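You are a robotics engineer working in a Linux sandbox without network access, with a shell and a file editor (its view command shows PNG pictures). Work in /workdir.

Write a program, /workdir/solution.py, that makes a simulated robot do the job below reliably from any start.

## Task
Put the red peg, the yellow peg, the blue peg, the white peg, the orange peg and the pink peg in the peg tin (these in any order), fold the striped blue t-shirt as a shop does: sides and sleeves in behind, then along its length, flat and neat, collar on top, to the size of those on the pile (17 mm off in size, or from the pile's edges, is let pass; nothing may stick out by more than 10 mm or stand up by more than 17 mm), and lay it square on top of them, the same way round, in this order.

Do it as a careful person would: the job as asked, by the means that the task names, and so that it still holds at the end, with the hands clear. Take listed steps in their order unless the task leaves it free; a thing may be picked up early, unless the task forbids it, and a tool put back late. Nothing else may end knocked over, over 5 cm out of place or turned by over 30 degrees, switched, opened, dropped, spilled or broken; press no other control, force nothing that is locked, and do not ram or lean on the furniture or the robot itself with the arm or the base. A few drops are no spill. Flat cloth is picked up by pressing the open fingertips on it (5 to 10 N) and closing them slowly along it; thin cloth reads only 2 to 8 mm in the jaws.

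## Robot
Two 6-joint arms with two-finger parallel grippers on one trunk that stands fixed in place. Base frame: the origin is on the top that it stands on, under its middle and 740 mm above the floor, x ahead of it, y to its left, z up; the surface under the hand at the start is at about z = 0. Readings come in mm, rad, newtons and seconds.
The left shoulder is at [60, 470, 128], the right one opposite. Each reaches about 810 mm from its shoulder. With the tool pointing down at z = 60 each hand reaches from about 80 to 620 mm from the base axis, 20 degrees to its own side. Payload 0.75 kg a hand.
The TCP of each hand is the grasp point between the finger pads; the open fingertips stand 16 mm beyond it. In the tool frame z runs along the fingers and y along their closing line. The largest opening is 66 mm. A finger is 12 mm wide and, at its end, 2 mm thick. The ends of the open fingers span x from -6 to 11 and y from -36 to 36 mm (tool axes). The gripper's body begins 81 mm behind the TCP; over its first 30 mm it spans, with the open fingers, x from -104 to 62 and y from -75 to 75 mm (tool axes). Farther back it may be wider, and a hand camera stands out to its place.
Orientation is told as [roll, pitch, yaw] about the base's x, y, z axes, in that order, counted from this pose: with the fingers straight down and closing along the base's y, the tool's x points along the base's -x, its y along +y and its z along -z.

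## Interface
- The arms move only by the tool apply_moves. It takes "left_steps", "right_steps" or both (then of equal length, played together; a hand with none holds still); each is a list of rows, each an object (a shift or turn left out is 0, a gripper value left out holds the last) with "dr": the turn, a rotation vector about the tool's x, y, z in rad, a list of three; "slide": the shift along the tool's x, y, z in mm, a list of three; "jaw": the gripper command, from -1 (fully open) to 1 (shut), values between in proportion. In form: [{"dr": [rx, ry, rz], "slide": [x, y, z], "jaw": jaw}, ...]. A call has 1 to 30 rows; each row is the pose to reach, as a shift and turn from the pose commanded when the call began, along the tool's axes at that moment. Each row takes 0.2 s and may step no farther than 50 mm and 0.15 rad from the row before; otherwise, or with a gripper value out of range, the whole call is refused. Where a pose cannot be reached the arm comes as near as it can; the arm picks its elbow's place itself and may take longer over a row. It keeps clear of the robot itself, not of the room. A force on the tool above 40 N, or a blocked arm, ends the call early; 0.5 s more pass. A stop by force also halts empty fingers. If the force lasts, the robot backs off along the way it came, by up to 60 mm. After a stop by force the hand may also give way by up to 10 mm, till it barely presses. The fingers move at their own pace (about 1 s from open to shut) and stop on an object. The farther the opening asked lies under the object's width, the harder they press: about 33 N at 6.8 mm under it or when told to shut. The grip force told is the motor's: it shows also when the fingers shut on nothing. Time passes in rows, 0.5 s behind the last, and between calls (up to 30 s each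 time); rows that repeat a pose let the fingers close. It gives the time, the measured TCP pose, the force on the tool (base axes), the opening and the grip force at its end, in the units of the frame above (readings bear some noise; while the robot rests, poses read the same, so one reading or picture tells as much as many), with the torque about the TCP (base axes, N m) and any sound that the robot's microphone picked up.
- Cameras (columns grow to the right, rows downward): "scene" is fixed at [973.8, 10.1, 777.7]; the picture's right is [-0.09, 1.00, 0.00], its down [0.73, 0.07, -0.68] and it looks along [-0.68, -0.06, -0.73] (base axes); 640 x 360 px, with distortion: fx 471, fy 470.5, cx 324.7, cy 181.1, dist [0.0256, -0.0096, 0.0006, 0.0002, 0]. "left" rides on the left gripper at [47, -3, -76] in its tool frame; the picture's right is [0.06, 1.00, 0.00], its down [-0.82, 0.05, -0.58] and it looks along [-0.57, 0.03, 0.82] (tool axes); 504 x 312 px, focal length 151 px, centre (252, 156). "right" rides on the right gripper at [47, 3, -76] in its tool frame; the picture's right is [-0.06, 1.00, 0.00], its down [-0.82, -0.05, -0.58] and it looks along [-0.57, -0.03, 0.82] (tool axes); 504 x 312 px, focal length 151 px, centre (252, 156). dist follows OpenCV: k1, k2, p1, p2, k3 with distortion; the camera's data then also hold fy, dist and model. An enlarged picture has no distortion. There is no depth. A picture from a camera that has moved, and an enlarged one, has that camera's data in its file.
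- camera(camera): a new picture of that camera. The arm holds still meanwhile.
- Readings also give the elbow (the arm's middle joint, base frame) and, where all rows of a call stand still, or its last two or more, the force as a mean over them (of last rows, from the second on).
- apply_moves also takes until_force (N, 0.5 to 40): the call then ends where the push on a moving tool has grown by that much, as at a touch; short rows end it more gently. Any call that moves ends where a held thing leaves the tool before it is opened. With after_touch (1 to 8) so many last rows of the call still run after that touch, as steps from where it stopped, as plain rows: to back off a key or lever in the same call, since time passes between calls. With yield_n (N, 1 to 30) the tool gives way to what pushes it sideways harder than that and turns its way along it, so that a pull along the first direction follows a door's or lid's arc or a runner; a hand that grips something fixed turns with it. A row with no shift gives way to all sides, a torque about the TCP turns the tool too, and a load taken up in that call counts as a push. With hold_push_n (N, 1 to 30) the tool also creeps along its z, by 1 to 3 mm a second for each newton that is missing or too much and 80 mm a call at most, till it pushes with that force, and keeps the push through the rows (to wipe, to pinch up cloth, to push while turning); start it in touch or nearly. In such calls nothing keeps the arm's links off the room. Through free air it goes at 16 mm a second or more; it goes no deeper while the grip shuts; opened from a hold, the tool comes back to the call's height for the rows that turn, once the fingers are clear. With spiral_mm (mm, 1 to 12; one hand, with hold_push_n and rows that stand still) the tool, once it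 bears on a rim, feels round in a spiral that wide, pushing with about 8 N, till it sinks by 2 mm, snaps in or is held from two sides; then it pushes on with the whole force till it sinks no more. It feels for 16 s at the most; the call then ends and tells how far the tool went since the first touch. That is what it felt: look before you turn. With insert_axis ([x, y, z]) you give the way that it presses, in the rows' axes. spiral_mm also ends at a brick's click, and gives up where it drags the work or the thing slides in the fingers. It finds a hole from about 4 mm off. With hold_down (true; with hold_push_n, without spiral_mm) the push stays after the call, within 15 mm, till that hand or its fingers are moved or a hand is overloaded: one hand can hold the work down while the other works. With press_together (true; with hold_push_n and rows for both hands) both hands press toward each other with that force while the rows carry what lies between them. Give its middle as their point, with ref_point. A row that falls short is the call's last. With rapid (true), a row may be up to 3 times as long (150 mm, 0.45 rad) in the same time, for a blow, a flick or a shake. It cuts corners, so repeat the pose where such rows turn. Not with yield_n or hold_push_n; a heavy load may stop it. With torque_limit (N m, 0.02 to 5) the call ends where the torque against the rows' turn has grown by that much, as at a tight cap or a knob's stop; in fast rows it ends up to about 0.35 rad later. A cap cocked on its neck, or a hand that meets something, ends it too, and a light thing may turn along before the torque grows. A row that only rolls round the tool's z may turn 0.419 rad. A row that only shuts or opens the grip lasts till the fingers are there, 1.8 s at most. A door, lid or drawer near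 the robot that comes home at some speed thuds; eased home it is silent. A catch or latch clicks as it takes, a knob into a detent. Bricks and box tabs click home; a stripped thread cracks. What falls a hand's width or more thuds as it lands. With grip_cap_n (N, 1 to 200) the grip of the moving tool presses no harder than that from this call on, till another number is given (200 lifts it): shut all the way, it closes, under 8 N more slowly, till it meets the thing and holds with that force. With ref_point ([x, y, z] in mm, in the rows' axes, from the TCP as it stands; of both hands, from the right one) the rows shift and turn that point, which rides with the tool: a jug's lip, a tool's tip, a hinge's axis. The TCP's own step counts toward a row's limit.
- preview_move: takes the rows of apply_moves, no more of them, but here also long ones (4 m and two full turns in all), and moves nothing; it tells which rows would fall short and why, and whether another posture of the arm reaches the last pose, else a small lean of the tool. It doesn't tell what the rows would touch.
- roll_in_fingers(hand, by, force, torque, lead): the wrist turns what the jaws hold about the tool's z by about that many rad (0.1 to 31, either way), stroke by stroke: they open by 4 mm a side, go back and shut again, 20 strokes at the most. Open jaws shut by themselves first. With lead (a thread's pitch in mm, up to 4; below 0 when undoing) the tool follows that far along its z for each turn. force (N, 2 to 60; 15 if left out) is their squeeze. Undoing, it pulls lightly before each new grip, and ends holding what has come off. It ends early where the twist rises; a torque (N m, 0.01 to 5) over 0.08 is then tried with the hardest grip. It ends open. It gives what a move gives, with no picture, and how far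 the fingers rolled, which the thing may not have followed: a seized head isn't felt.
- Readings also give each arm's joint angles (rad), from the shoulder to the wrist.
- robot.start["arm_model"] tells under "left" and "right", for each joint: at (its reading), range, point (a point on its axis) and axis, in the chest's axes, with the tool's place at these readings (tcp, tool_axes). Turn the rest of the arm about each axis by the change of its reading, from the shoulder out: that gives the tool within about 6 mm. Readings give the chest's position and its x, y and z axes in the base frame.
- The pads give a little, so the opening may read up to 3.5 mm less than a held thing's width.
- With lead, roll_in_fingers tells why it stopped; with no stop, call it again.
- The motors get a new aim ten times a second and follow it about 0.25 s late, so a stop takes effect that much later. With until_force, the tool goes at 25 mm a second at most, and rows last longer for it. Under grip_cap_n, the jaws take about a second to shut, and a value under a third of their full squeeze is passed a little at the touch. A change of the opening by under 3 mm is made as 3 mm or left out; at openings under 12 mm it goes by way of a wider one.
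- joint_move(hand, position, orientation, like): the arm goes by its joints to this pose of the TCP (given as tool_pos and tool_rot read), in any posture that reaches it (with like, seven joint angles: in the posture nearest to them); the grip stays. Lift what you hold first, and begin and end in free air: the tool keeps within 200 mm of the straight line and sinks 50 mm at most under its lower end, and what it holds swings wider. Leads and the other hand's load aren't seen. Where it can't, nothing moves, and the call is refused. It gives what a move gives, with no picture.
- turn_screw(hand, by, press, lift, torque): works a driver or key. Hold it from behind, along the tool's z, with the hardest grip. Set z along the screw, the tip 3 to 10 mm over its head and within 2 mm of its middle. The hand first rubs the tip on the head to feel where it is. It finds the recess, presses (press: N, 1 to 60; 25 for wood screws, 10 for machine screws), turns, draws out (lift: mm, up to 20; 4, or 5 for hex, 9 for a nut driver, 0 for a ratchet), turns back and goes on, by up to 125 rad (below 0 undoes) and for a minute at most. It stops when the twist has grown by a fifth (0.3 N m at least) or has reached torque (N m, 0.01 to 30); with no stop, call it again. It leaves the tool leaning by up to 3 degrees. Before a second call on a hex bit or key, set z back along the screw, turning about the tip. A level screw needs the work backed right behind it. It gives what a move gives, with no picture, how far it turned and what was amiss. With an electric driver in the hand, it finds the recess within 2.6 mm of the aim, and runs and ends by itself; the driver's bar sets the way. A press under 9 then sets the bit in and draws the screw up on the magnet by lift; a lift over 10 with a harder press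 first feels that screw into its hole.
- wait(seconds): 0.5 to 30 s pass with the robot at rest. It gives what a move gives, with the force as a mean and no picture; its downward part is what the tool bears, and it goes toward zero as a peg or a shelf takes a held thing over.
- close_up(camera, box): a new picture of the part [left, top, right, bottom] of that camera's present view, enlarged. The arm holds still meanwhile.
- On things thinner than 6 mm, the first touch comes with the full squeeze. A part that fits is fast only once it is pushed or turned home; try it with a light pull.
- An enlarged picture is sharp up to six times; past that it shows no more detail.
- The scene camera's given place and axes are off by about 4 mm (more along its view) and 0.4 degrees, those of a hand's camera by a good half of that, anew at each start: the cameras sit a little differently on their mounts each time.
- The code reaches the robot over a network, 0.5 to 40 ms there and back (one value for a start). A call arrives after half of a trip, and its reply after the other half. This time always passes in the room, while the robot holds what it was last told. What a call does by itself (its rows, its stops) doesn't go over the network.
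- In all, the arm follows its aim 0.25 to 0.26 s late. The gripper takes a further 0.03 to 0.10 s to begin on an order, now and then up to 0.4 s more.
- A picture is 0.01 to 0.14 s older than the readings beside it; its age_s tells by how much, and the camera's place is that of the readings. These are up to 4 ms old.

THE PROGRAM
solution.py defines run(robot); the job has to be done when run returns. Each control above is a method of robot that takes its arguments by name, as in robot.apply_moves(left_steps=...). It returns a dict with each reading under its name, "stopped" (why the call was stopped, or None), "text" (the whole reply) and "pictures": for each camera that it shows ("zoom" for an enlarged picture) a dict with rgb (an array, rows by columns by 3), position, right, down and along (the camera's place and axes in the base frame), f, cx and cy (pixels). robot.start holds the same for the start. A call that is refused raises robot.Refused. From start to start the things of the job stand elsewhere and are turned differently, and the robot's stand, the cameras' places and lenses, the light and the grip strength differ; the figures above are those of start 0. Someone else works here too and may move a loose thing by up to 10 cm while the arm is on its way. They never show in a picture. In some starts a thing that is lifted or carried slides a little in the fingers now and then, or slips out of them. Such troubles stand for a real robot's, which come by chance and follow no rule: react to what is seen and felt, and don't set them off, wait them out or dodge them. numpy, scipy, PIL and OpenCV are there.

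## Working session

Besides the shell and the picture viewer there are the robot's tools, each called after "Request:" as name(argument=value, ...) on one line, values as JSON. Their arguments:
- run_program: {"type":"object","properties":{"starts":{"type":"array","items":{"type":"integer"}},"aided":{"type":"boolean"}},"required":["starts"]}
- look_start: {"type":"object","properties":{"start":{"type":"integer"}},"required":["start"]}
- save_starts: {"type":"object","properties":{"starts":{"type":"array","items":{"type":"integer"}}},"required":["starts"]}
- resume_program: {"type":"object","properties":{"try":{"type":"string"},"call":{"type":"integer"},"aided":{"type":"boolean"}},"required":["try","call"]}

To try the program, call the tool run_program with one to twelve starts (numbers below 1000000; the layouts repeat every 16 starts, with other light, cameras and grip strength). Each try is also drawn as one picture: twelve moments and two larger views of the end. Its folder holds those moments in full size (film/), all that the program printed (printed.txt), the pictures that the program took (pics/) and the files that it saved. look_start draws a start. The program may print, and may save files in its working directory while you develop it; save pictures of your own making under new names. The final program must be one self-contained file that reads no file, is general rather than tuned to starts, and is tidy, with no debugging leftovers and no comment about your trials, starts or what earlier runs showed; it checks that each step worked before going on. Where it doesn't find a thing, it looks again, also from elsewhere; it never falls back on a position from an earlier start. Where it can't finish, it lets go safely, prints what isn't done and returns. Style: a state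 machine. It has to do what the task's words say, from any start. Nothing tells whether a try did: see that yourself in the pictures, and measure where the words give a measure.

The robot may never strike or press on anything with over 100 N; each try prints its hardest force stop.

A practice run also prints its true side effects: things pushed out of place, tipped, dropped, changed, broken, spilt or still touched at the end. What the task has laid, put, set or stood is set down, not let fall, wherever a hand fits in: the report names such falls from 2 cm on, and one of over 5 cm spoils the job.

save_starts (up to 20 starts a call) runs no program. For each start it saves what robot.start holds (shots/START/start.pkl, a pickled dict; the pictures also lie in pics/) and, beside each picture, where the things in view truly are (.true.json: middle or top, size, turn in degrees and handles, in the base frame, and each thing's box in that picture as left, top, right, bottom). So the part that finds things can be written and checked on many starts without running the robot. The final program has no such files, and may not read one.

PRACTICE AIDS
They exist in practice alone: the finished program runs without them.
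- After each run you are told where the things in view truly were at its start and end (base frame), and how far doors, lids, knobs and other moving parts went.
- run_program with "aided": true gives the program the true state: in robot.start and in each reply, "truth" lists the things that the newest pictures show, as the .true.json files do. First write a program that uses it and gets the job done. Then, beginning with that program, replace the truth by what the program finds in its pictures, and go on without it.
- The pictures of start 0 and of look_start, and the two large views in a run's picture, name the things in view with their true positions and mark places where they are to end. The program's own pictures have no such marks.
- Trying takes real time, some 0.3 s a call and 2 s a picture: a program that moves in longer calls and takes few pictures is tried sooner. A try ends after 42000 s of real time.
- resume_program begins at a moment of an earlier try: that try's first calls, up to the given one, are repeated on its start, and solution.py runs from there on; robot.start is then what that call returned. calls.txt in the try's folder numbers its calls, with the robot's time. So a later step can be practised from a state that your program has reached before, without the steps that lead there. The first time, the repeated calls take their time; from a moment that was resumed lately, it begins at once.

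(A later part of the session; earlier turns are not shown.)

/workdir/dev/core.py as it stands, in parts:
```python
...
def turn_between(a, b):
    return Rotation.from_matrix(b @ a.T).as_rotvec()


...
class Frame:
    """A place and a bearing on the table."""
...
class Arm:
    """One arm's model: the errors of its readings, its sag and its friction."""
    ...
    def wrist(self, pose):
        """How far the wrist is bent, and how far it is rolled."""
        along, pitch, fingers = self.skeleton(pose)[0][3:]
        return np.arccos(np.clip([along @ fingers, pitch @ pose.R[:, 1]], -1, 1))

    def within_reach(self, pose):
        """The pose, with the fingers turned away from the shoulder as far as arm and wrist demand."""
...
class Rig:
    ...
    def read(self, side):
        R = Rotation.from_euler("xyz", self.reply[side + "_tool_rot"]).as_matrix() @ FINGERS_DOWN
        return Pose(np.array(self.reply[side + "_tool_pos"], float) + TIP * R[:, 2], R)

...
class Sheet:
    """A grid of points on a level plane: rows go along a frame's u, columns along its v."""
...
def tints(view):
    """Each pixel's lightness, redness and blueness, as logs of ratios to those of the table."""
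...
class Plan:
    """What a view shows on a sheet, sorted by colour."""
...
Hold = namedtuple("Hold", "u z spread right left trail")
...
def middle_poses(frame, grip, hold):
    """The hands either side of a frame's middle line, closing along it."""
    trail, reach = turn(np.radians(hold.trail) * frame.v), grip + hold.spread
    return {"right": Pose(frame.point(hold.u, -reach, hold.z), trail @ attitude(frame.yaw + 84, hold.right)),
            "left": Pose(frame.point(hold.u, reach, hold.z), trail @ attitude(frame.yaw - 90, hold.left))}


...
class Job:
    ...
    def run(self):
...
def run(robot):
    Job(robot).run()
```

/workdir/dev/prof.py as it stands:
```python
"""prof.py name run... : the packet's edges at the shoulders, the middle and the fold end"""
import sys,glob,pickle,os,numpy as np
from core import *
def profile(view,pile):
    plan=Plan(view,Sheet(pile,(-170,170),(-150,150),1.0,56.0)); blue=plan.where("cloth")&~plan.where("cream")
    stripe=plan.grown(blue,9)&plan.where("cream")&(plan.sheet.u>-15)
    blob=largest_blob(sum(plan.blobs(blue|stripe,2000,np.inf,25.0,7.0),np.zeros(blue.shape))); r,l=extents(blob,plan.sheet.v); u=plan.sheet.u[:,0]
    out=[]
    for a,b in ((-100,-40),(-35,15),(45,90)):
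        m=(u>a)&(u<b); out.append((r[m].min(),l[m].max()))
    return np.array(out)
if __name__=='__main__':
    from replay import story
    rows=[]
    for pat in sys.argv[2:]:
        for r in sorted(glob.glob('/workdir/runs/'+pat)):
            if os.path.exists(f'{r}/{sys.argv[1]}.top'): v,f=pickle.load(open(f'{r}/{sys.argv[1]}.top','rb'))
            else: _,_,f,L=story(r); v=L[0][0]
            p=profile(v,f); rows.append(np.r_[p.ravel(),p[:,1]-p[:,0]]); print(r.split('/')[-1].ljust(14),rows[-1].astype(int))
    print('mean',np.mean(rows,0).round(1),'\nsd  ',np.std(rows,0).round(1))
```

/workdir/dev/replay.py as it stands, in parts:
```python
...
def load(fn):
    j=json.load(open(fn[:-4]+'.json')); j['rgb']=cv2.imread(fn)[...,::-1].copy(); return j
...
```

View /workdir/dev/m.png

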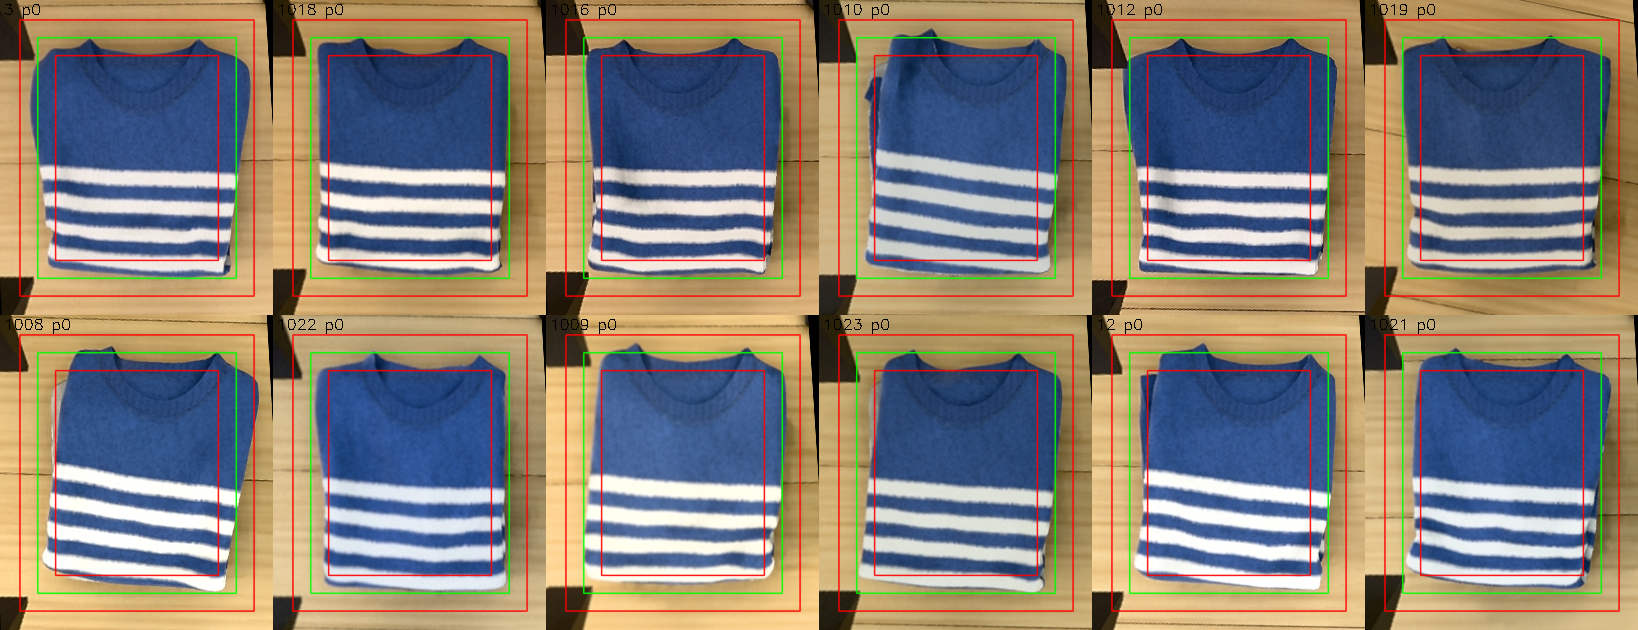

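```bash
cd /workdir/dev; cat > skew.py <<'E'
"""skew.py name run... : the hands' errors at the middle pinch and at the lay, beside the packet's turn"""
import sys,glob,re,pickle,numpy as np
from core import *
from prof import profile
def stripes(v,f):
    plan=Plan(v,Sheet(f,(0,85),(-60,60),1.,60.)); g=cv2.GaussianBlur(plan.tints[2],(0,0),2.); du,dv=np.gradient(g)
    return np.angle(np.sum((du+1j*dv)[5:-5,5:-5]**2),True)/2
rows=[]
for pat in sys.argv[2:]:
  for r in sorted(glob.glob('/workdir/runs/'+pat)):
    L=open(r+'/log.txt').read(); E=lambda tag,s:[np.array(m.split(),float) for m in re.findall(tag+r' t=\S+ rt=\S+ '+s+r' p=\[(.*?)\] e=\[(?:.*?)\]',L)]
    X=lambda tag,s:[np.array(m.split(),float) for m in re.findall(tag+r' t=\S+ rt=\S+ '+s+r' p=\[.*?\] e=\[(.*?)\]',L)]
    v,f=pickle.load(open(f'{r}/{sys.argv[1]}.top','rb')); p=profile(v,f)
    k=[i for i,q in enumerate(E('foll','l')) if q[2]<80 and q[1]>200][0]
    d=lambda tag,i:X(tag,'r')[i]-X(tag,'l')[i]
    rows.append(np.r_[d('shut',-1),d('foll',k-1),d('foll',k),stripes(v,f),p[0].mean(),p[2].mean()]); print(r.split('start')[1].rjust(5),' '.join(f'{x:5.1f}' for x in rows[-1]))
print(' mean',' '.join(f'{x:5.1f}' for x in np.mean(rows,0))); print('   sd',' '.join(f'{x:5.1f}' for x in np.std(rows,0)))
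E
echo "right-left error xyz at pinch | hang | lay | stripe angle, centre at shoulders, at fold"; python3 skew.py p0 032_start{3,1018,1016,1010,1012,1019}; python3 skew.py p0 032_start{1008,1022,1009,1023,12,1021};  python3 skew.py p0 031_start{3,1018,1016,1008,1022,1009} | tail -2; python3 skew.py p3 '026*' | tail -2
python3 - <<'E'
import sys; sys.path.insert(0,'/workdir/dev')
from core import *
pile=Frame((275,238),0)
for h in ((-148,272,3,56,56,22),(-148,217,3,56,56,22),(-82,212,3,56,56,22),(-5,142,4,56,56,18),(62,80,8,50,46,8),(87,66,9,46,37,0)):
    P=middle_poses(pile,40,Hold(*h)); print(h,{s:(round(np.degrees(np.linalg.norm(turn_between(p.R,Arm(s).within_reach(p).R)))),np.round(Arm(s).wrist(p),2).tolist()) for s,p in P.items()})
E
```

```text
right-left error xyz at pinch | hang | lay | stripe angle, centre at shoulders, at fold
(-148, 272, 3, 56, 56, 22) {'right': (0, [0.76, 0.05]), 'left': (0, [1.73, 1.16])}
(-148, 217, 3, 56, 56, 22) {'right': (0, [0.59, 0.19]), 'left': (0, [1.63, 1.32])}
(-82, 212, 3, 56, 56, 22) {'right': (0, [0.69, 0.34]), 'left': (0, [1.57, 1.48])}
(-5, 142, 4, 56, 56, 18) {'right': (0, [0.65, 0.63]), 'left': (0, [1.37, 1.82])}
(62, 80, 8, 50, 46, 8) {'right': (0, [0.72, 0.67]), 'left': (0, [1.13, 1.96])}
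(87, 66, 9, 46, 37, 0) {'right': (1, [0.75, 0.62]), 'left': (0, [0.95, 1.9])}Traceback (most recent call last):
  File "/workdir/dev/skew.py", line 14, in <module>
    k=[i for i,q in enumerate(E('foll','l')) if q[2]<80 and q[1]>200][0]
      ~~~~~~~~~~~~~~~~~~~~~~~~~~~~~~~~~~~~~~~~~~~~~~~~~~~~~~~~~~~~~~~^^^
IndexError: list index out of range
Traceback (most recent call last):
  File "/workdir/dev/skew.py", line 14, in <module>
    k=[i for i,q in enumerate(E('foll','l')) if q[2]<80 and q[1]>200][0]
      ~~~~~~~~~~~~~~~~~~~~~~~~~~~~~~~~~~~~~~~~~~~~~~~~~~~~~~~~~~~~~~~^^^
IndexError: list index out of range
Traceback (most recent call last):
  File "/workdir/dev/skew.py", line 14, in <module>
    k=[i for i,q in enumerate(E('foll','l')) if q[2]<80 and q[1]>200][0]
      ~~~~~~~~~~~~~~~~~~~~~~~~~~~~~~~~~~~~~~~~~~~~~~~~~~~~~~~~~~~~~~~^^^
IndexError: list index out of range
Traceback (most recent call last):
  File "/workdir/dev/skew.py", line 14, in <module>
    k=[i for i,q in enumerate(E('foll','l')) if q[2]<80 and q[1]>200][0]
      ~~~~~~~~~~~~~~~~~~~~~~~~~~~~~~~~~~~~~~~~~~~~~~~~~~~~~~~~~~~~~~~^^^
IndexError: list index out of range
```

```bash
cd /workdir/dev; ls; wc -l parts/*.py; cat parts/10_head.py parts/20_arm.py
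```

```text
__pycache__
build.py
cache
cal1.py
cal12.pkl
cal15.pkl
cal2.py
cal28.pkl
cal3.py
cal7.pkl
core.py
data.py
dry.py
dry2.py
exp23.py
hang.py
harness.py
kin.py
lib0.py
m.png
m0.png
m1.png
m2.png
mont.py
ortho.py
ov.py
parts
parts_026
prof.py
reg.py
replay.py
sag.py
shots.py
sides.py
skew.py
sol_027.py
spy.py
stages.py
strips.py
sub.py
t1.py
t10.py
t2.py
t3.py
t4.py
t5.py
t6.py
t7.py
t8.py
t9.py
tab.py
tmpl.py
top.py
tops.py
vw.py
   84 parts/10_head.py
  231 parts/20_arm.py
  104 parts/30_view.py
   97 parts/40_shirt.py
  146 parts/45_things.py
   42 parts/50_survey.py
   69 parts/52_pegs.py
   86 parts/55_pile.py
   65 parts/60_strip.py
  141 parts/65_fold.py
  323 parts/80_job.py
 1388 total
"""Puts six pegs in their tin, folds a t-shirt and lays it on the pile."""
from collections import Counter, namedtuple

import cv2
import numpy as np
from scipy.optimize import least_squares
from scipy.spatial.transform import Rotation

# Lengths are in mm, in the base frame. A hand's pose is that of its fingertips.

UP = np.array([0.0, 0.0, 1.0])
FINGERS_DOWN = np.diag([-1.0, 1.0, -1.0])
SHOULDERS = {"left": np.array([60.0, 470.0, 128.0]), "right": np.array([60.0, -470.0, 128.0])}
UPPER_ARM, FOREARM, HAND, TIP = 305.9, 300.1, 216.0, 16.0
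MOST_STRETCH = 584.0
MOST_BEND, MOST_ROLL = 2.1, 2.85       # of the wrist, in rad
FULL_OPENING = 66.0

Pose = namedtuple("Pose", "p R")
Step = namedtuple("Step", "pose opening press", defaults=(None, 0.0))


class Trouble(Exception):
    """A step of the job did not work."""


def turn(vector):
    return Rotation.from_rotvec(vector).as_matrix()


def turn_between(a, b):
    return Rotation.from_matrix(b @ a.T).as_rotvec()


def heading(degrees):
    return np.array([np.cos(np.radians(degrees)), np.sin(np.radians(degrees)), 0.0])


def bearing(vector):
    return float(np.degrees(np.arctan2(vector[1], vector[0])))


def wrap(degrees, period=360.0):
    return (degrees + period / 2) % period - period / 2


def at(point, z):
    return np.array([point[0], point[1], z], float)


def attitude(yaw, lean=0.0, toward=None):
    """Fingers down, turned by yaw, then leaning their tips toward a bearing (default: yaw)."""
    axis = np.cross(heading(yaw if toward is None else toward), UP)
    return turn(np.radians(lean) * axis) @ turn(np.radians(yaw) * UP) @ FINGERS_DOWN


def raised(pose, by):
    return Pose(pose.p + by * UP, pose.R)


def at_height(pose, z):
    return Pose(at(pose.p, z), pose.R)


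def blend(a, b, t):
    return Pose(a.p + t * (b.p - a.p), turn(t * turn_between(a.R, b.R)) @ a.R)


class Frame:
    """A place and a bearing on the table."""

    def __init__(self, origin, yaw):
        self.origin, self.yaw = at(origin, 0.0), float(yaw)
        self.u, self.v = heading(yaw), heading(yaw + 90)

    def point(self, u, v, z=0.0):
        return self.origin + u * self.u + v * self.v + z * UP

    def local(self, points):
        d = np.asarray(points, float)[..., :2] - self.origin[:2]
        return np.stack([d @ self.u[:2], d @ self.v[:2]], -1)

    def moved(self, u=0.0, v=0.0, yaw=0.0):
        return Frame(self.point(u, v), self.yaw + yaw)


# ---------------------------------------------------------------- the arms

class Arm:
    """One arm's model: the errors of its readings, its sag and its friction."""

    COMPLIANCE = np.array([9.2, 6.5, 8.6, 15.0, 18.0, 50.0]) * 1e-6     # rad per N mm
    FRICTION = np.array([4.0, 11.0, 10.0, 3.0, 3.0, 6.0]) * 1e-3        # rad of lag

    def __init__(self, side):
        self.side, self.shoulder = side, SHOULDERS[side]
        self.offsets, self.shift, self.mount = np.zeros(6), np.zeros(3), np.zeros(6)
        self.lag = np.zeros(6)
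        self.trim = np.zeros(6)
        self.aim = self.goal = None

    def skeleton(self, pose):
        """The six joint axes and a point on each, elbow up."""
        wrist = pose.p - HAND * pose.R[:, 2]
        span = wrist - self.shoulder
        length = min(np.linalg.norm(span), UPPER_ARM + FOREARM - 1.0)
        out = heading(bearing(span))
        rise = np.arctan2(span[2], span @ out) + np.arccos(
            (UPPER_ARM ** 2 + length ** 2 - FOREARM ** 2) / (2 * UPPER_ARM * length))
        elbow = self.shoulder + UPPER_ARM * (np.cos(rise) * out + np.sin(rise) * UP)
        across, along = np.cross(UP, out), (wrist - elbow) / np.linalg.norm(wrist - elbow)
        pitch = np.cross(along, pose.R[:, 2])
        pitch /= max(np.linalg.norm(pitch), 1e-6)
        return (np.array([UP, across, across, along, pitch, pose.R[:, 2]]),
                np.array([self.shoulder, self.shoulder, elbow, wrist, wrist, wrist]))

    def jacobian(self, pose, point=None):
        axes, pivots = self.skeleton(pose)
        return np.hstack([np.cross(axes, (pose.p if point is None else point) - pivots), axes]).T

    def bent(self, pose, angles):
        """The pose after each joint has turned by a further small angle."""
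        p, R = pose
        for axis, pivot, angle in list(zip(*self.skeleton(pose), angles))[::-1]:
            step = turn(axis * angle)
            p, R = pivot + step @ (p - pivot), step @ R
        return Pose(p, R)

    def stretch(self, pose):
        return np.linalg.norm(pose.p - HAND * pose.R[:, 2] - self.shoulder)

    def wrist(self, pose):
        """How far the wrist is bent, and how far it is rolled."""
        along, pitch, fingers = self.skeleton(pose)[0][3:]
        return np.arccos(np.clip([along @ fingers, pitch @ pose.R[:, 1]], -1, 1))

    def within_reach(self, pose):
        """The pose, with the fingers turned away from the shoulder as far as arm and wrist demand."""
        span = pose.p - self.shoulder
        length = np.linalg.norm(span)
        allowed = np.arccos(np.clip((length ** 2 + HAND ** 2 - MOST_STRETCH ** 2) / (2 * HAND * length), -1, 1))
        excess = np.arccos(np.clip(pose.R[:, 2] @ span / length, -1, 1)) - allowed
        axis = np.cross(pose.R[:, 2], span)
        axis /= np.linalg.norm(axis)
        pose = Pose(pose.p, turn(max(excess, 0.0) * axis) @ pose.R)
        for _ in range(3):
            pose = Pose(pose.p, turn(max(self.wrist(pose)[0] - MOST_BEND, 0.0) * axis) @ pose.R)
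        return pose

    def truly(self, read):
        p, R = self.bent(read, self.offsets)
        return Pose(p + self.shift, R)

    def as_read(self, true):
        read = true
        for _ in range(3):
            p, R = self.truly(read)
            read = Pose(read.p + true.p - p, true.R @ R.T @ read.R)
        return read

    def camera(self, read, view):
        """A view of this hand's camera, put where the camera truly is."""
        true = self.truly(read)
        back = true.R @ read.R.T
        position = true.p + back @ (view.position - read.p) + true.R @ self.mount[:3]
        return view.placed(position, turn(true.R @ self.mount[3:]) @ back @ view.axes)

    def sag(self, pose):
        axes, pivots = self.skeleton(pose)
        lever = lambda joint, arm: -axes[joint] @ np.cross(arm, UP)
        upper, fore, hand = pivots[2] - pivots[1], pivots[3] - pivots[2], 100 * pose.R[:, 2]
        return 1e-6 * np.array([
            0.0,
            2000 + 42.4 * lever(1, upper) + 23.7 * lever(1, fore) + 45 * lever(1, hand),
            4500 + 7.0 * lever(2, fore) + 62 * lever(2, hand),
            180 * lever(3, hand), 90 * lever(4, hand), 0.0])

    def advance(self, step):
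        """The pose to command so that the fingertips come to this step's pose and press."""
        pose = self.within_reach(step.pose)
        read = self.as_read(pose)
        jacobian = self.jacobian(read)
        way = np.r_[pose.p - self.goal.p, turn_between(self.goal.R, pose.R)]
        rates = np.linalg.solve(jacobian.T @ jacobian + 1e-3 * np.eye(6), jacobian.T @ way)
        self.lag = np.clip(self.lag + rates / 0.006, -1.0, 1.0)
        self.goal = pose
        load = self.COMPLIANCE * (jacobian[:3].T @ (-step.press * UP))
        p, R = self.bent(read, self.FRICTION * self.lag - self.sag(read) + load)
        return Pose(p + self.trim[:3], turn(self.trim[3:]) @ R)


def as_row(origin, pose, opening):
    row = {"slide": (origin.R.T @ (pose.p - origin.p)).tolist(),
           "dr": Rotation.from_matrix(origin.R.T @ pose.R).as_rotvec().tolist()}
    if opening is not None:
        row["jaw"] = float(np.clip(1 - 2 * opening / FULL_OPENING, -1, 1))
    return row


class Rig:
    """Moves the hands through true poses and takes their pictures."""

    def __init__(self, robot):
        self.robot, self.reply = robot, robot.start
        self.arms = {side: Arm(side) for side in SHOULDERS}
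        for side in self.arms:
            self.resync(side)

    def read(self, side):
        R = Rotation.from_euler("xyz", self.reply[side + "_tool_rot"]).as_matrix() @ FINGERS_DOWN
        return Pose(np.array(self.reply[side + "_tool_pos"], float) + TIP * R[:, 2], R)

    def pose(self, side):
        return self.arms[side].truly(self.read(side))

    def goal(self, side):
        return self.arms[side].goal

    def width(self, side):
        return float(self.reply[side + "_gripper_width"])

    def resync(self, side):
        """Works the commanded pose out of the readings, where it is not known."""
        arm, read = self.arms[side], self.read(side)
        axes, pivots = arm.skeleton(read)
        torques = np.cross(axes, pivots[3] - pivots) @ np.array(self.reply[side + "_contact_force"])
        arm.aim = arm.bent(read, -arm.sag(read) - arm.COMPLIANCE * torques)
        arm.goal = arm.truly(read)

    def jump(self, side, pose):
        """Goes by the joints to a pose in free air; the commanded pose is then known exactly."""
        arm = self.arms[side]
        arm.trim[:] = 0.0
        before, aim = arm.goal, arm.advance(Step(pose))
        angles = Rotation.from_matrix(aim.R @ FINGERS_DOWN).as_euler("xyz")
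        try:
            self.reply = self.robot.joint_move(
                hand=side, position=(aim.p - TIP * aim.R[:, 2]).tolist(), orientation=angles.tolist(),
                like=[0.0, 0.0, 0.0, 1.5, 0.0, 1.4, 0.0])
        except self.robot.Refused:
            arm.goal = before
            raise
        arm.aim = aim
        if self.reply["stopped"]:
            self.resync(side)
            raise Trouble(f"the {side} arm was stopped: {self.reply['stopped']}")

    def play(self, paths, **options):
        """Plays one list of steps for each hand, all of one length, a step to a row where it fits."""
        tool = lambda aim: Pose(aim.p - TIP * aim.R[:, 2], aim.R)
        arms = [self.arms[side] for side in paths]
        rows = [[(tool(arm.aim), None) for arm in arms]]
        for steps in zip(*paths.values()):
            before = [pose for pose, _ in rows[-1]]
            for arm, step in zip(arms, steps):
                arm.aim = arm.advance(step)
            count = int(max(max(np.linalg.norm(tool(arm.aim).p - pose.p) / 48,
                                np.linalg.norm(turn_between(pose.R, arm.aim.R)) / 0.14)
                            for arm, pose in zip(arms, before))) + 1
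            rows += [[(blend(pose, tool(arm.aim), (i + 1) / count), step.opening)
                      for arm, pose, step in zip(arms, before, steps)] for i in range(count)]
        for first in range(0, len(rows) - 1, 30):
            origins, *batch = rows[first:first + 31]
            steps = {side + "_steps": [as_row(origins[i][0], *row[i]) for row in batch]
                     for i, side in enumerate(paths)}
            self.reply = self.robot.apply_moves(**steps, **options)
            if self.reply["stopped"]:
                for side in paths:
                    self.resync(side)
                if "until_force" in options:
                    return
                raise Trouble(f"a move was stopped: {self.reply['stopped']}")
        if any(np.linalg.norm(self.pose(side).p - self.goal(side).p) > 35 + 5 * steps[-1].press
               for side, steps in paths.items()):
            for side in paths:
                self.resync(side)
            raise Trouble("a hand fell short of its goal")

    def line(self, routes, pace=30.0):
        """Steps along straight legs between each hand's waypoints, the hands keeping time."""
        last = {side: self.goal(side) for side in routes}
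        paths = {side: [] for side in routes}
        for leg in zip(*routes.values()):
            ends = {side: end if isinstance(end, Step) else Step(end) for side, end in zip(routes, leg)}
            count = max(max(np.linalg.norm(end.pose.p - last[side].p) / pace,
                            np.linalg.norm(turn_between(last[side].R, end.pose.R)) / 0.11)
                        for side, end in ends.items())
            count = max(1, int(np.ceil(count)))
            for side, end in ends.items():
                paths[side] += [end._replace(pose=blend(last[side], end.pose, (i + 1) / count))
                                for i in range(count)]
                last[side] = end.pose
        return paths

    def go(self, routes, pace=30.0, **options):
        self.play(self.line(routes, pace), **options)

    def travel(self, side, pose):
        """Goes to a pose in free air: by the joints, or else up, across and down."""
        try:
            self.jump(side, pose)
        except self.robot.Refused:
            here = self.goal(side)
            self.go({side: [raised(end, max(0.0, 190.0 - end.p[2])) for end in (here, pose)] + [pose]}, pace=45)

    def picture(self, camera, box=None):
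        """A new picture, or an enlarged part of one, with the camera's place as it is told."""
        if box is None:
            return View(self.robot.camera(camera=camera)["pictures"][camera],
                        past_fingers(self.width(camera)) if camera in self.arms else None)
        return View(self.robot.close_up(camera=camera, box=[int(b) for b in box])["pictures"]["zoom"])

    def look(self, side, box=None):
        """A new picture of a hand's camera, from where that truly is."""
        return self.arms[side].camera(self.read(side), self.picture(side, box))
```

```bash
cd /workdir/dev; cat parts/60_strip.py parts/65_fold.py
```

```text
# ---------------------------------------------------------------- the folded shirt

def overhead(views, sheet, classify):
    """What the views show on a sheet, each point from the camera most nearly above it."""
    best, steepest = None, np.zeros(sheet.u.shape)
    for view in views:
        seen, known = view.sample(classify(view.rgb), sheet.points)
        rays = view.position - sheet.points
        steepness = known * rays[..., 2] / np.linalg.norm(rays, axis=2)
        best = seen if best is None else np.where((steepness > steepest)[..., None], seen, best)
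        steepest = np.maximum(steepness, steepest)
    return best, steepest > 0


def largest_blob(mask):
    count, labels, stats, _ = cv2.connectedComponentsWithStats(mask.astype(np.uint8))
    if count < 2:
        raise Trouble("the shirt is not where it was laid")
    contours, _ = cv2.findContours((labels == 1 + np.argmax(stats[1:, 4])).astype(np.uint8),
                                   cv2.RETR_EXTERNAL, cv2.CHAIN_APPROX_NONE)
    return cv2.fillPoly(np.zeros(mask.shape, np.uint8), contours, 1) > 0


def extents(blob, values):
    """The least and the greatest value in each row of a blob."""
    return np.where(blob, values, np.inf).min(1), np.where(blob, values, -np.inf).max(1)


Strip = namedtuple("Strip", "frame length width")


def measure_strip(views, frame):
    """The shirt with its sides folded in: its frame and its size."""
    for _ in range(2):
        sheet = Sheet(frame, (-490, 35), (-160, 160), 1.0, 9.0)
        seen, known = overhead(views, sheet, blue_and_wood)
        blob = largest_blob(known & (seen[..., 1] < 0.5))
        u = sheet.u[:, 0]
        right, left = extents(blob, sheet.v)
        rows = (u > -385) & (u < -40) & blob.any(1)
        if rows.sum() < 200:
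            raise Trouble("the shirt does not lie at full length")
        slope, middle = np.polyfit(u[rows], (left[rows] + right[rows]) / 2, 1)
        if abs(slope) > 0.3 or abs(middle - 218 * slope) > 70:
            raise Trouble("the shirt is not where it was laid")
        neck, hem = (np.median(ends[np.abs(sheet.v[0] - middle - slope * end) < 25])
                     for ends, end in zip(extents(blob.T, sheet.u.T), (-435, 0)))
        if not np.isfinite(hem - neck):
            raise Trouble("the shirt does not lie straight")
        shift = (neck + 435 + hem) / 2
        frame = frame.moved(shift, middle + slope * shift, np.degrees(np.arctan(slope)))
    rows = (u > -385) & (u < -8)
    return Strip(frame, hem - neck, float(np.median((left - right)[rows])))


def measure_packet(view, pile):
    """How far the folded shirt reaches beyond the pile's edges: at the collar, the fold, the right and the left."""
    plan = Plan(view, Sheet(pile, (-170, 170), (-150, 150), 1.0, 56.0))
    blue = plan.where("cloth") & ~plan.where("cream")
    last_stripe = plan.grown(blue, STRIPE_WIDTH + 4) & plan.where("cream") & (plan.sheet.u > 60)
    blob = largest_blob(sum(plan.blobs(blue | last_stripe, 2000, np.inf, 25.0, 7.0), np.zeros(blue.shape)))
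    u, v = plan.sheet.u[blob], plan.sheet.v[blob]
    return np.array([-u.min(), u.max(), -v.min(), v.max()]) - np.repeat([PILE_LENGTH, PILE_WIDTH], 2) / 2


# ---------------------------------------------------------------- folding

SIDE_GRIPS = {"right": -403.0, "left": -22.0}       # where along the shirt each hand lifts its right fold
STRIP_WIDTHS = {"right": 175.0, "left": 180.0}
SIDE_LEANS = {"right": 0.0, "left": 42.0}           # the left hand pinches at the lean that its reach demands later
SIDE_TENSION = {"right": -5.0, "left": 5.0}
MIDDLE_GRIP, EDGE_MARGIN = -218.0, 30.0
LEAST_GRIP = 59.0       # from the middle line; any nearer and the two hands are in each other's way

# How the hands hold the strip by its middle: their place along it and their height, how much farther apart
# each is than at the pinch, the right and the left hand's inward lean, and how far the fingers trail backward.
Hold = namedtuple("Hold", "u z spread right left trail")
PINCHED = Hold(MIDDLE_GRIP, 6, 0, 24, 20, 0)
LIFTING = (Hold(MIDDLE_GRIP, 20, 2, 26, 21, 0), Hold(MIDDLE_GRIP - 8, 85, 3, 56, 42, -10),
           Hold(MIDDLE_GRIP - 22, 170, 3, 56, 42, -15), Hold(MIDDLE_GRIP - 30, 255, 3, 56, 42, -10))
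LAYING = (Hold(-148, 272, 3, 56, 42, 22), Hold(-148, 217, 3, 56, 42, 22), Hold(-82, 212, 3, 56, 42, 22),
          Hold(-5, 142, 4, 56, 42, 18), Hold(62, 80, 8, 45, 32, 8), Hold(87, 66, 9, 34, 22, 0))
LEAVING = (Hold(108, 69, 9, 34, 22, 0), Hold(100, 150, 32, 34, 22, 0))
CLOTH_WIDTHS = (2.35, 12.0)     # what the jaws read on a pleat of both the shirt's layers
PINCH_PRESS, PAT_PRESS, STROKE_PRESS = 7.0, 7.0, 3.0
TRUNK_CLEARANCE = 105.0


def follow(rig, waypoints, pace):
    rig.go({side: [poses[side] for poses in waypoints] for side in rig.arms}, pace=pace)


def pinch_pose(arm, point, yaw):
    """The pose within reach that best pinches across this bearing."""
    options = sorted(((spin / 12) ** 2 + ((lean - SIDE_LEANS[arm.side]) / 35) ** 2, spin, lean)
                     for spin in np.arange(-45.0, 46.0, 3.0) for lean in np.arange(-50.0, 51.0, 2.0))
    for _, spin, lean in options:
        pose = Pose(point, attitude(yaw + spin, lean))
        if arm.stretch(pose) <= MOST_STRETCH and (pose.p - HAND * pose.R[:, 2])[0] > TRUNK_CLEARANCE:
            return pose
    raise Trouble(f"the shirt is out of the {arm.side} hand's reach")


def pinch(rig, poses, opening):
    """Presses the open fingertips on the cloth and closes them along it."""
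    rig.go({side: [Step(raised(pose, 70), opening)] for side, pose in poses.items()}, pace=45)
    rig.go({side: [raised(pose, 12)] * 2 for side, pose in poses.items()}, pace=20)
    for side, pose in poses.items():
        rig.arms[side].trim[:2] += 0.8 * (pose.p - rig.pose(side).p)[:2]
    rig.play({side: [Step(raised(pose, 5))] + [Step(pose, None, PINCH_PRESS * share) for share in (0, 0.5, 1, 1)]
              for side, pose in poses.items()})
    rig.play({side: [Step(pose, opening * (0.8 - 0.2 * i), PINCH_PRESS + i % 2 - 0.5) for i in range(5)]
              + [Step(pose, None, PINCH_PRESS / 2)] for side, pose in poses.items()})


def check_hold(rig):
    for side in rig.arms:
        if not CLOTH_WIDTHS[0] < rig.width(side) < CLOTH_WIDTHS[1]:
            raise Trouble(f"the {side} hand has no good hold of the cloth")


def let_go(rig, sides, opening, rise=80.0):
    rig.play({side: [Step(rig.goal(side), opening)] for side in sides})
    rig.go({side: [raised(rig.goal(side), rise)] for side in sides})


def stroke(rig, starts, ends, press):
    """Draws the fingertips of both hands over the cloth."""
    follow(rig, [{side: Step(raised(pose, 40), 36.0) for side, pose in starts.items()}] * 2, 30)
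    rig.play({side: [Step(raised(start, 8)), Step(start)]
              + [Step(blend(start, ends[side], t), None, press) for t in (0, 0, 0, 0.33, 0.67, 1, 1)]
              + [Step(raised(ends[side], z)) for z in (12, 26, 40)] for side, start in starts.items()})


def draw_flat(rig, shirt):
    """Draws the open shirt's right side outward, which takes the ridge of a pinch out of it."""
    starts, ends = ({side: Pose(shirt.point(u, v, 3), attitude(shirt.yaw, SIDE_LEANS[side]))
                     for side, u in (("right", -365), ("left", -110))} for v in (-127, -168))
    for side, pose in starts.items():
        rig.travel(side, raised(pose, 120))
    stroke(rig, starts, ends, PINCH_PRESS)
    follow(rig, [{side: raised(pose, 120) for side, pose in ends.items()}], 45)


def lay_strip(rig, poses, place):
    """Lifts the shirt by its right fold and lays it down in a Z: left side, then the front over both sides."""
    def lifted(height):
        return {side: Pose(pose.p + SIDE_TENSION[side] * place.u + height * (UP + 0.1 * place.v), pose.R)
                for side, pose in poses.items()}

    def route(side, way):
        width = STRIP_WIDTHS[side]
        short, fold = 180.0 - width, 17.0 - width / 2
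        points = {"up": [(-95 - short, 280), (-115 - short, 362 - short / 2)] + [(-115 - short, 362 - short / 2)] * 2,
                  "over": [(v - short, z - short / 2) for v, z in ((-105, 338), (-60, 320), (-20, 285))]
                  + [(fold + width + 9, width + 4)],
                  "back": [(fold + 72, 75), (fold + 18, 22), (fold, 12)]}[way]
        return [Pose(place.point(SIDE_GRIPS[side] + SIDE_TENSION[side], v, z), attitude(place.yaw, SIDE_LEANS[side]))
                for v, z in points]

    follow(rig, [{side: raised(pose, 10) for side, pose in poses.items()}, lifted(40)], 15)
    check_hold(rig)
    follow(rig, [lifted(107)], 30)
    check_hold(rig)
    for way, pace in (("up", 30), ("over", 22), ("back", 22)):
        rig.go({side: route(side, way) for side in poses}, pace=pace)


def middle_poses(frame, grip, hold):
    """The hands either side of a frame's middle line, closing along it."""
    trail, reach = turn(np.radians(hold.trail) * frame.v), grip + hold.spread
    return {"right": Pose(frame.point(hold.u, -reach, hold.z), trail @ attitude(frame.yaw + 84, hold.right)),
            "left": Pose(frame.point(hold.u, reach, hold.z), trail @ attitude(frame.yaw - 90, hold.left))}


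def lay_on_pile(rig, strip, grip, pile):
    """Lifts the strip by its middle, so that it hangs in half, and draws it over the pile's edge onto its top."""
    lifting = [middle_poses(strip, grip, hold) for hold in LIFTING]
    laying, leaving = ([middle_poses(pile, grip, hold) for hold in holds] for holds in (LAYING, LEAVING))
    for stage in (lifting[:2], lifting[2:3], lifting[3:], laying[:1]):
        follow(rig, stage, 30)
        check_hold(rig)
    follow(rig, laying[1:], 20)
    rig.play({side: [Step(rig.goal(side), 50.0)] for side in rig.arms})
    follow(rig, leaving, 14)


def pat(rig, spots, opening):
    """Presses the open fingertips of both hands on the cloth, at one pair of poses after another."""
    def steps(pose):
        return ([Step(raised(pose, 35), opening), Step(raised(pose, 8))]
                + [Step(pose, None, PAT_PRESS * share) for share in (0, 0.5, 1, 1)] + [Step(raised(pose, z)) for z in (12, 35)])

    follow(rig, [{side: Step(raised(pose, 60), opening) for side, pose in spots[0].items()}], 45)
    rig.play({side: [step for poses in spots for step in steps(poses[side])] for side in rig.arms})


def smooth_packet(rig, pile):
    """Strokes the pinches' pleats out of the fold, then pats the shirt flat."""
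    stroke(rig, *(middle_poses(pile, reach, Hold(76, 60, 0, 26, 22, 0)) for reach in (61.0, 73.0)), STROKE_PRESS)
    spots = [middle_poses(pile, reach, Hold(u, 58, 0, lean, lean - 3, 0))
             for u, reach, lean in ((64, 70, 24), (-8, 70, 24), (-8, 30, 43), (64, 30, 43))]
    pat(rig, spots, FULL_OPENING)
    follow(rig, [middle_poses(pile, 90, Hold(76, 170, 0, 30, 26, 0))], 45)
```

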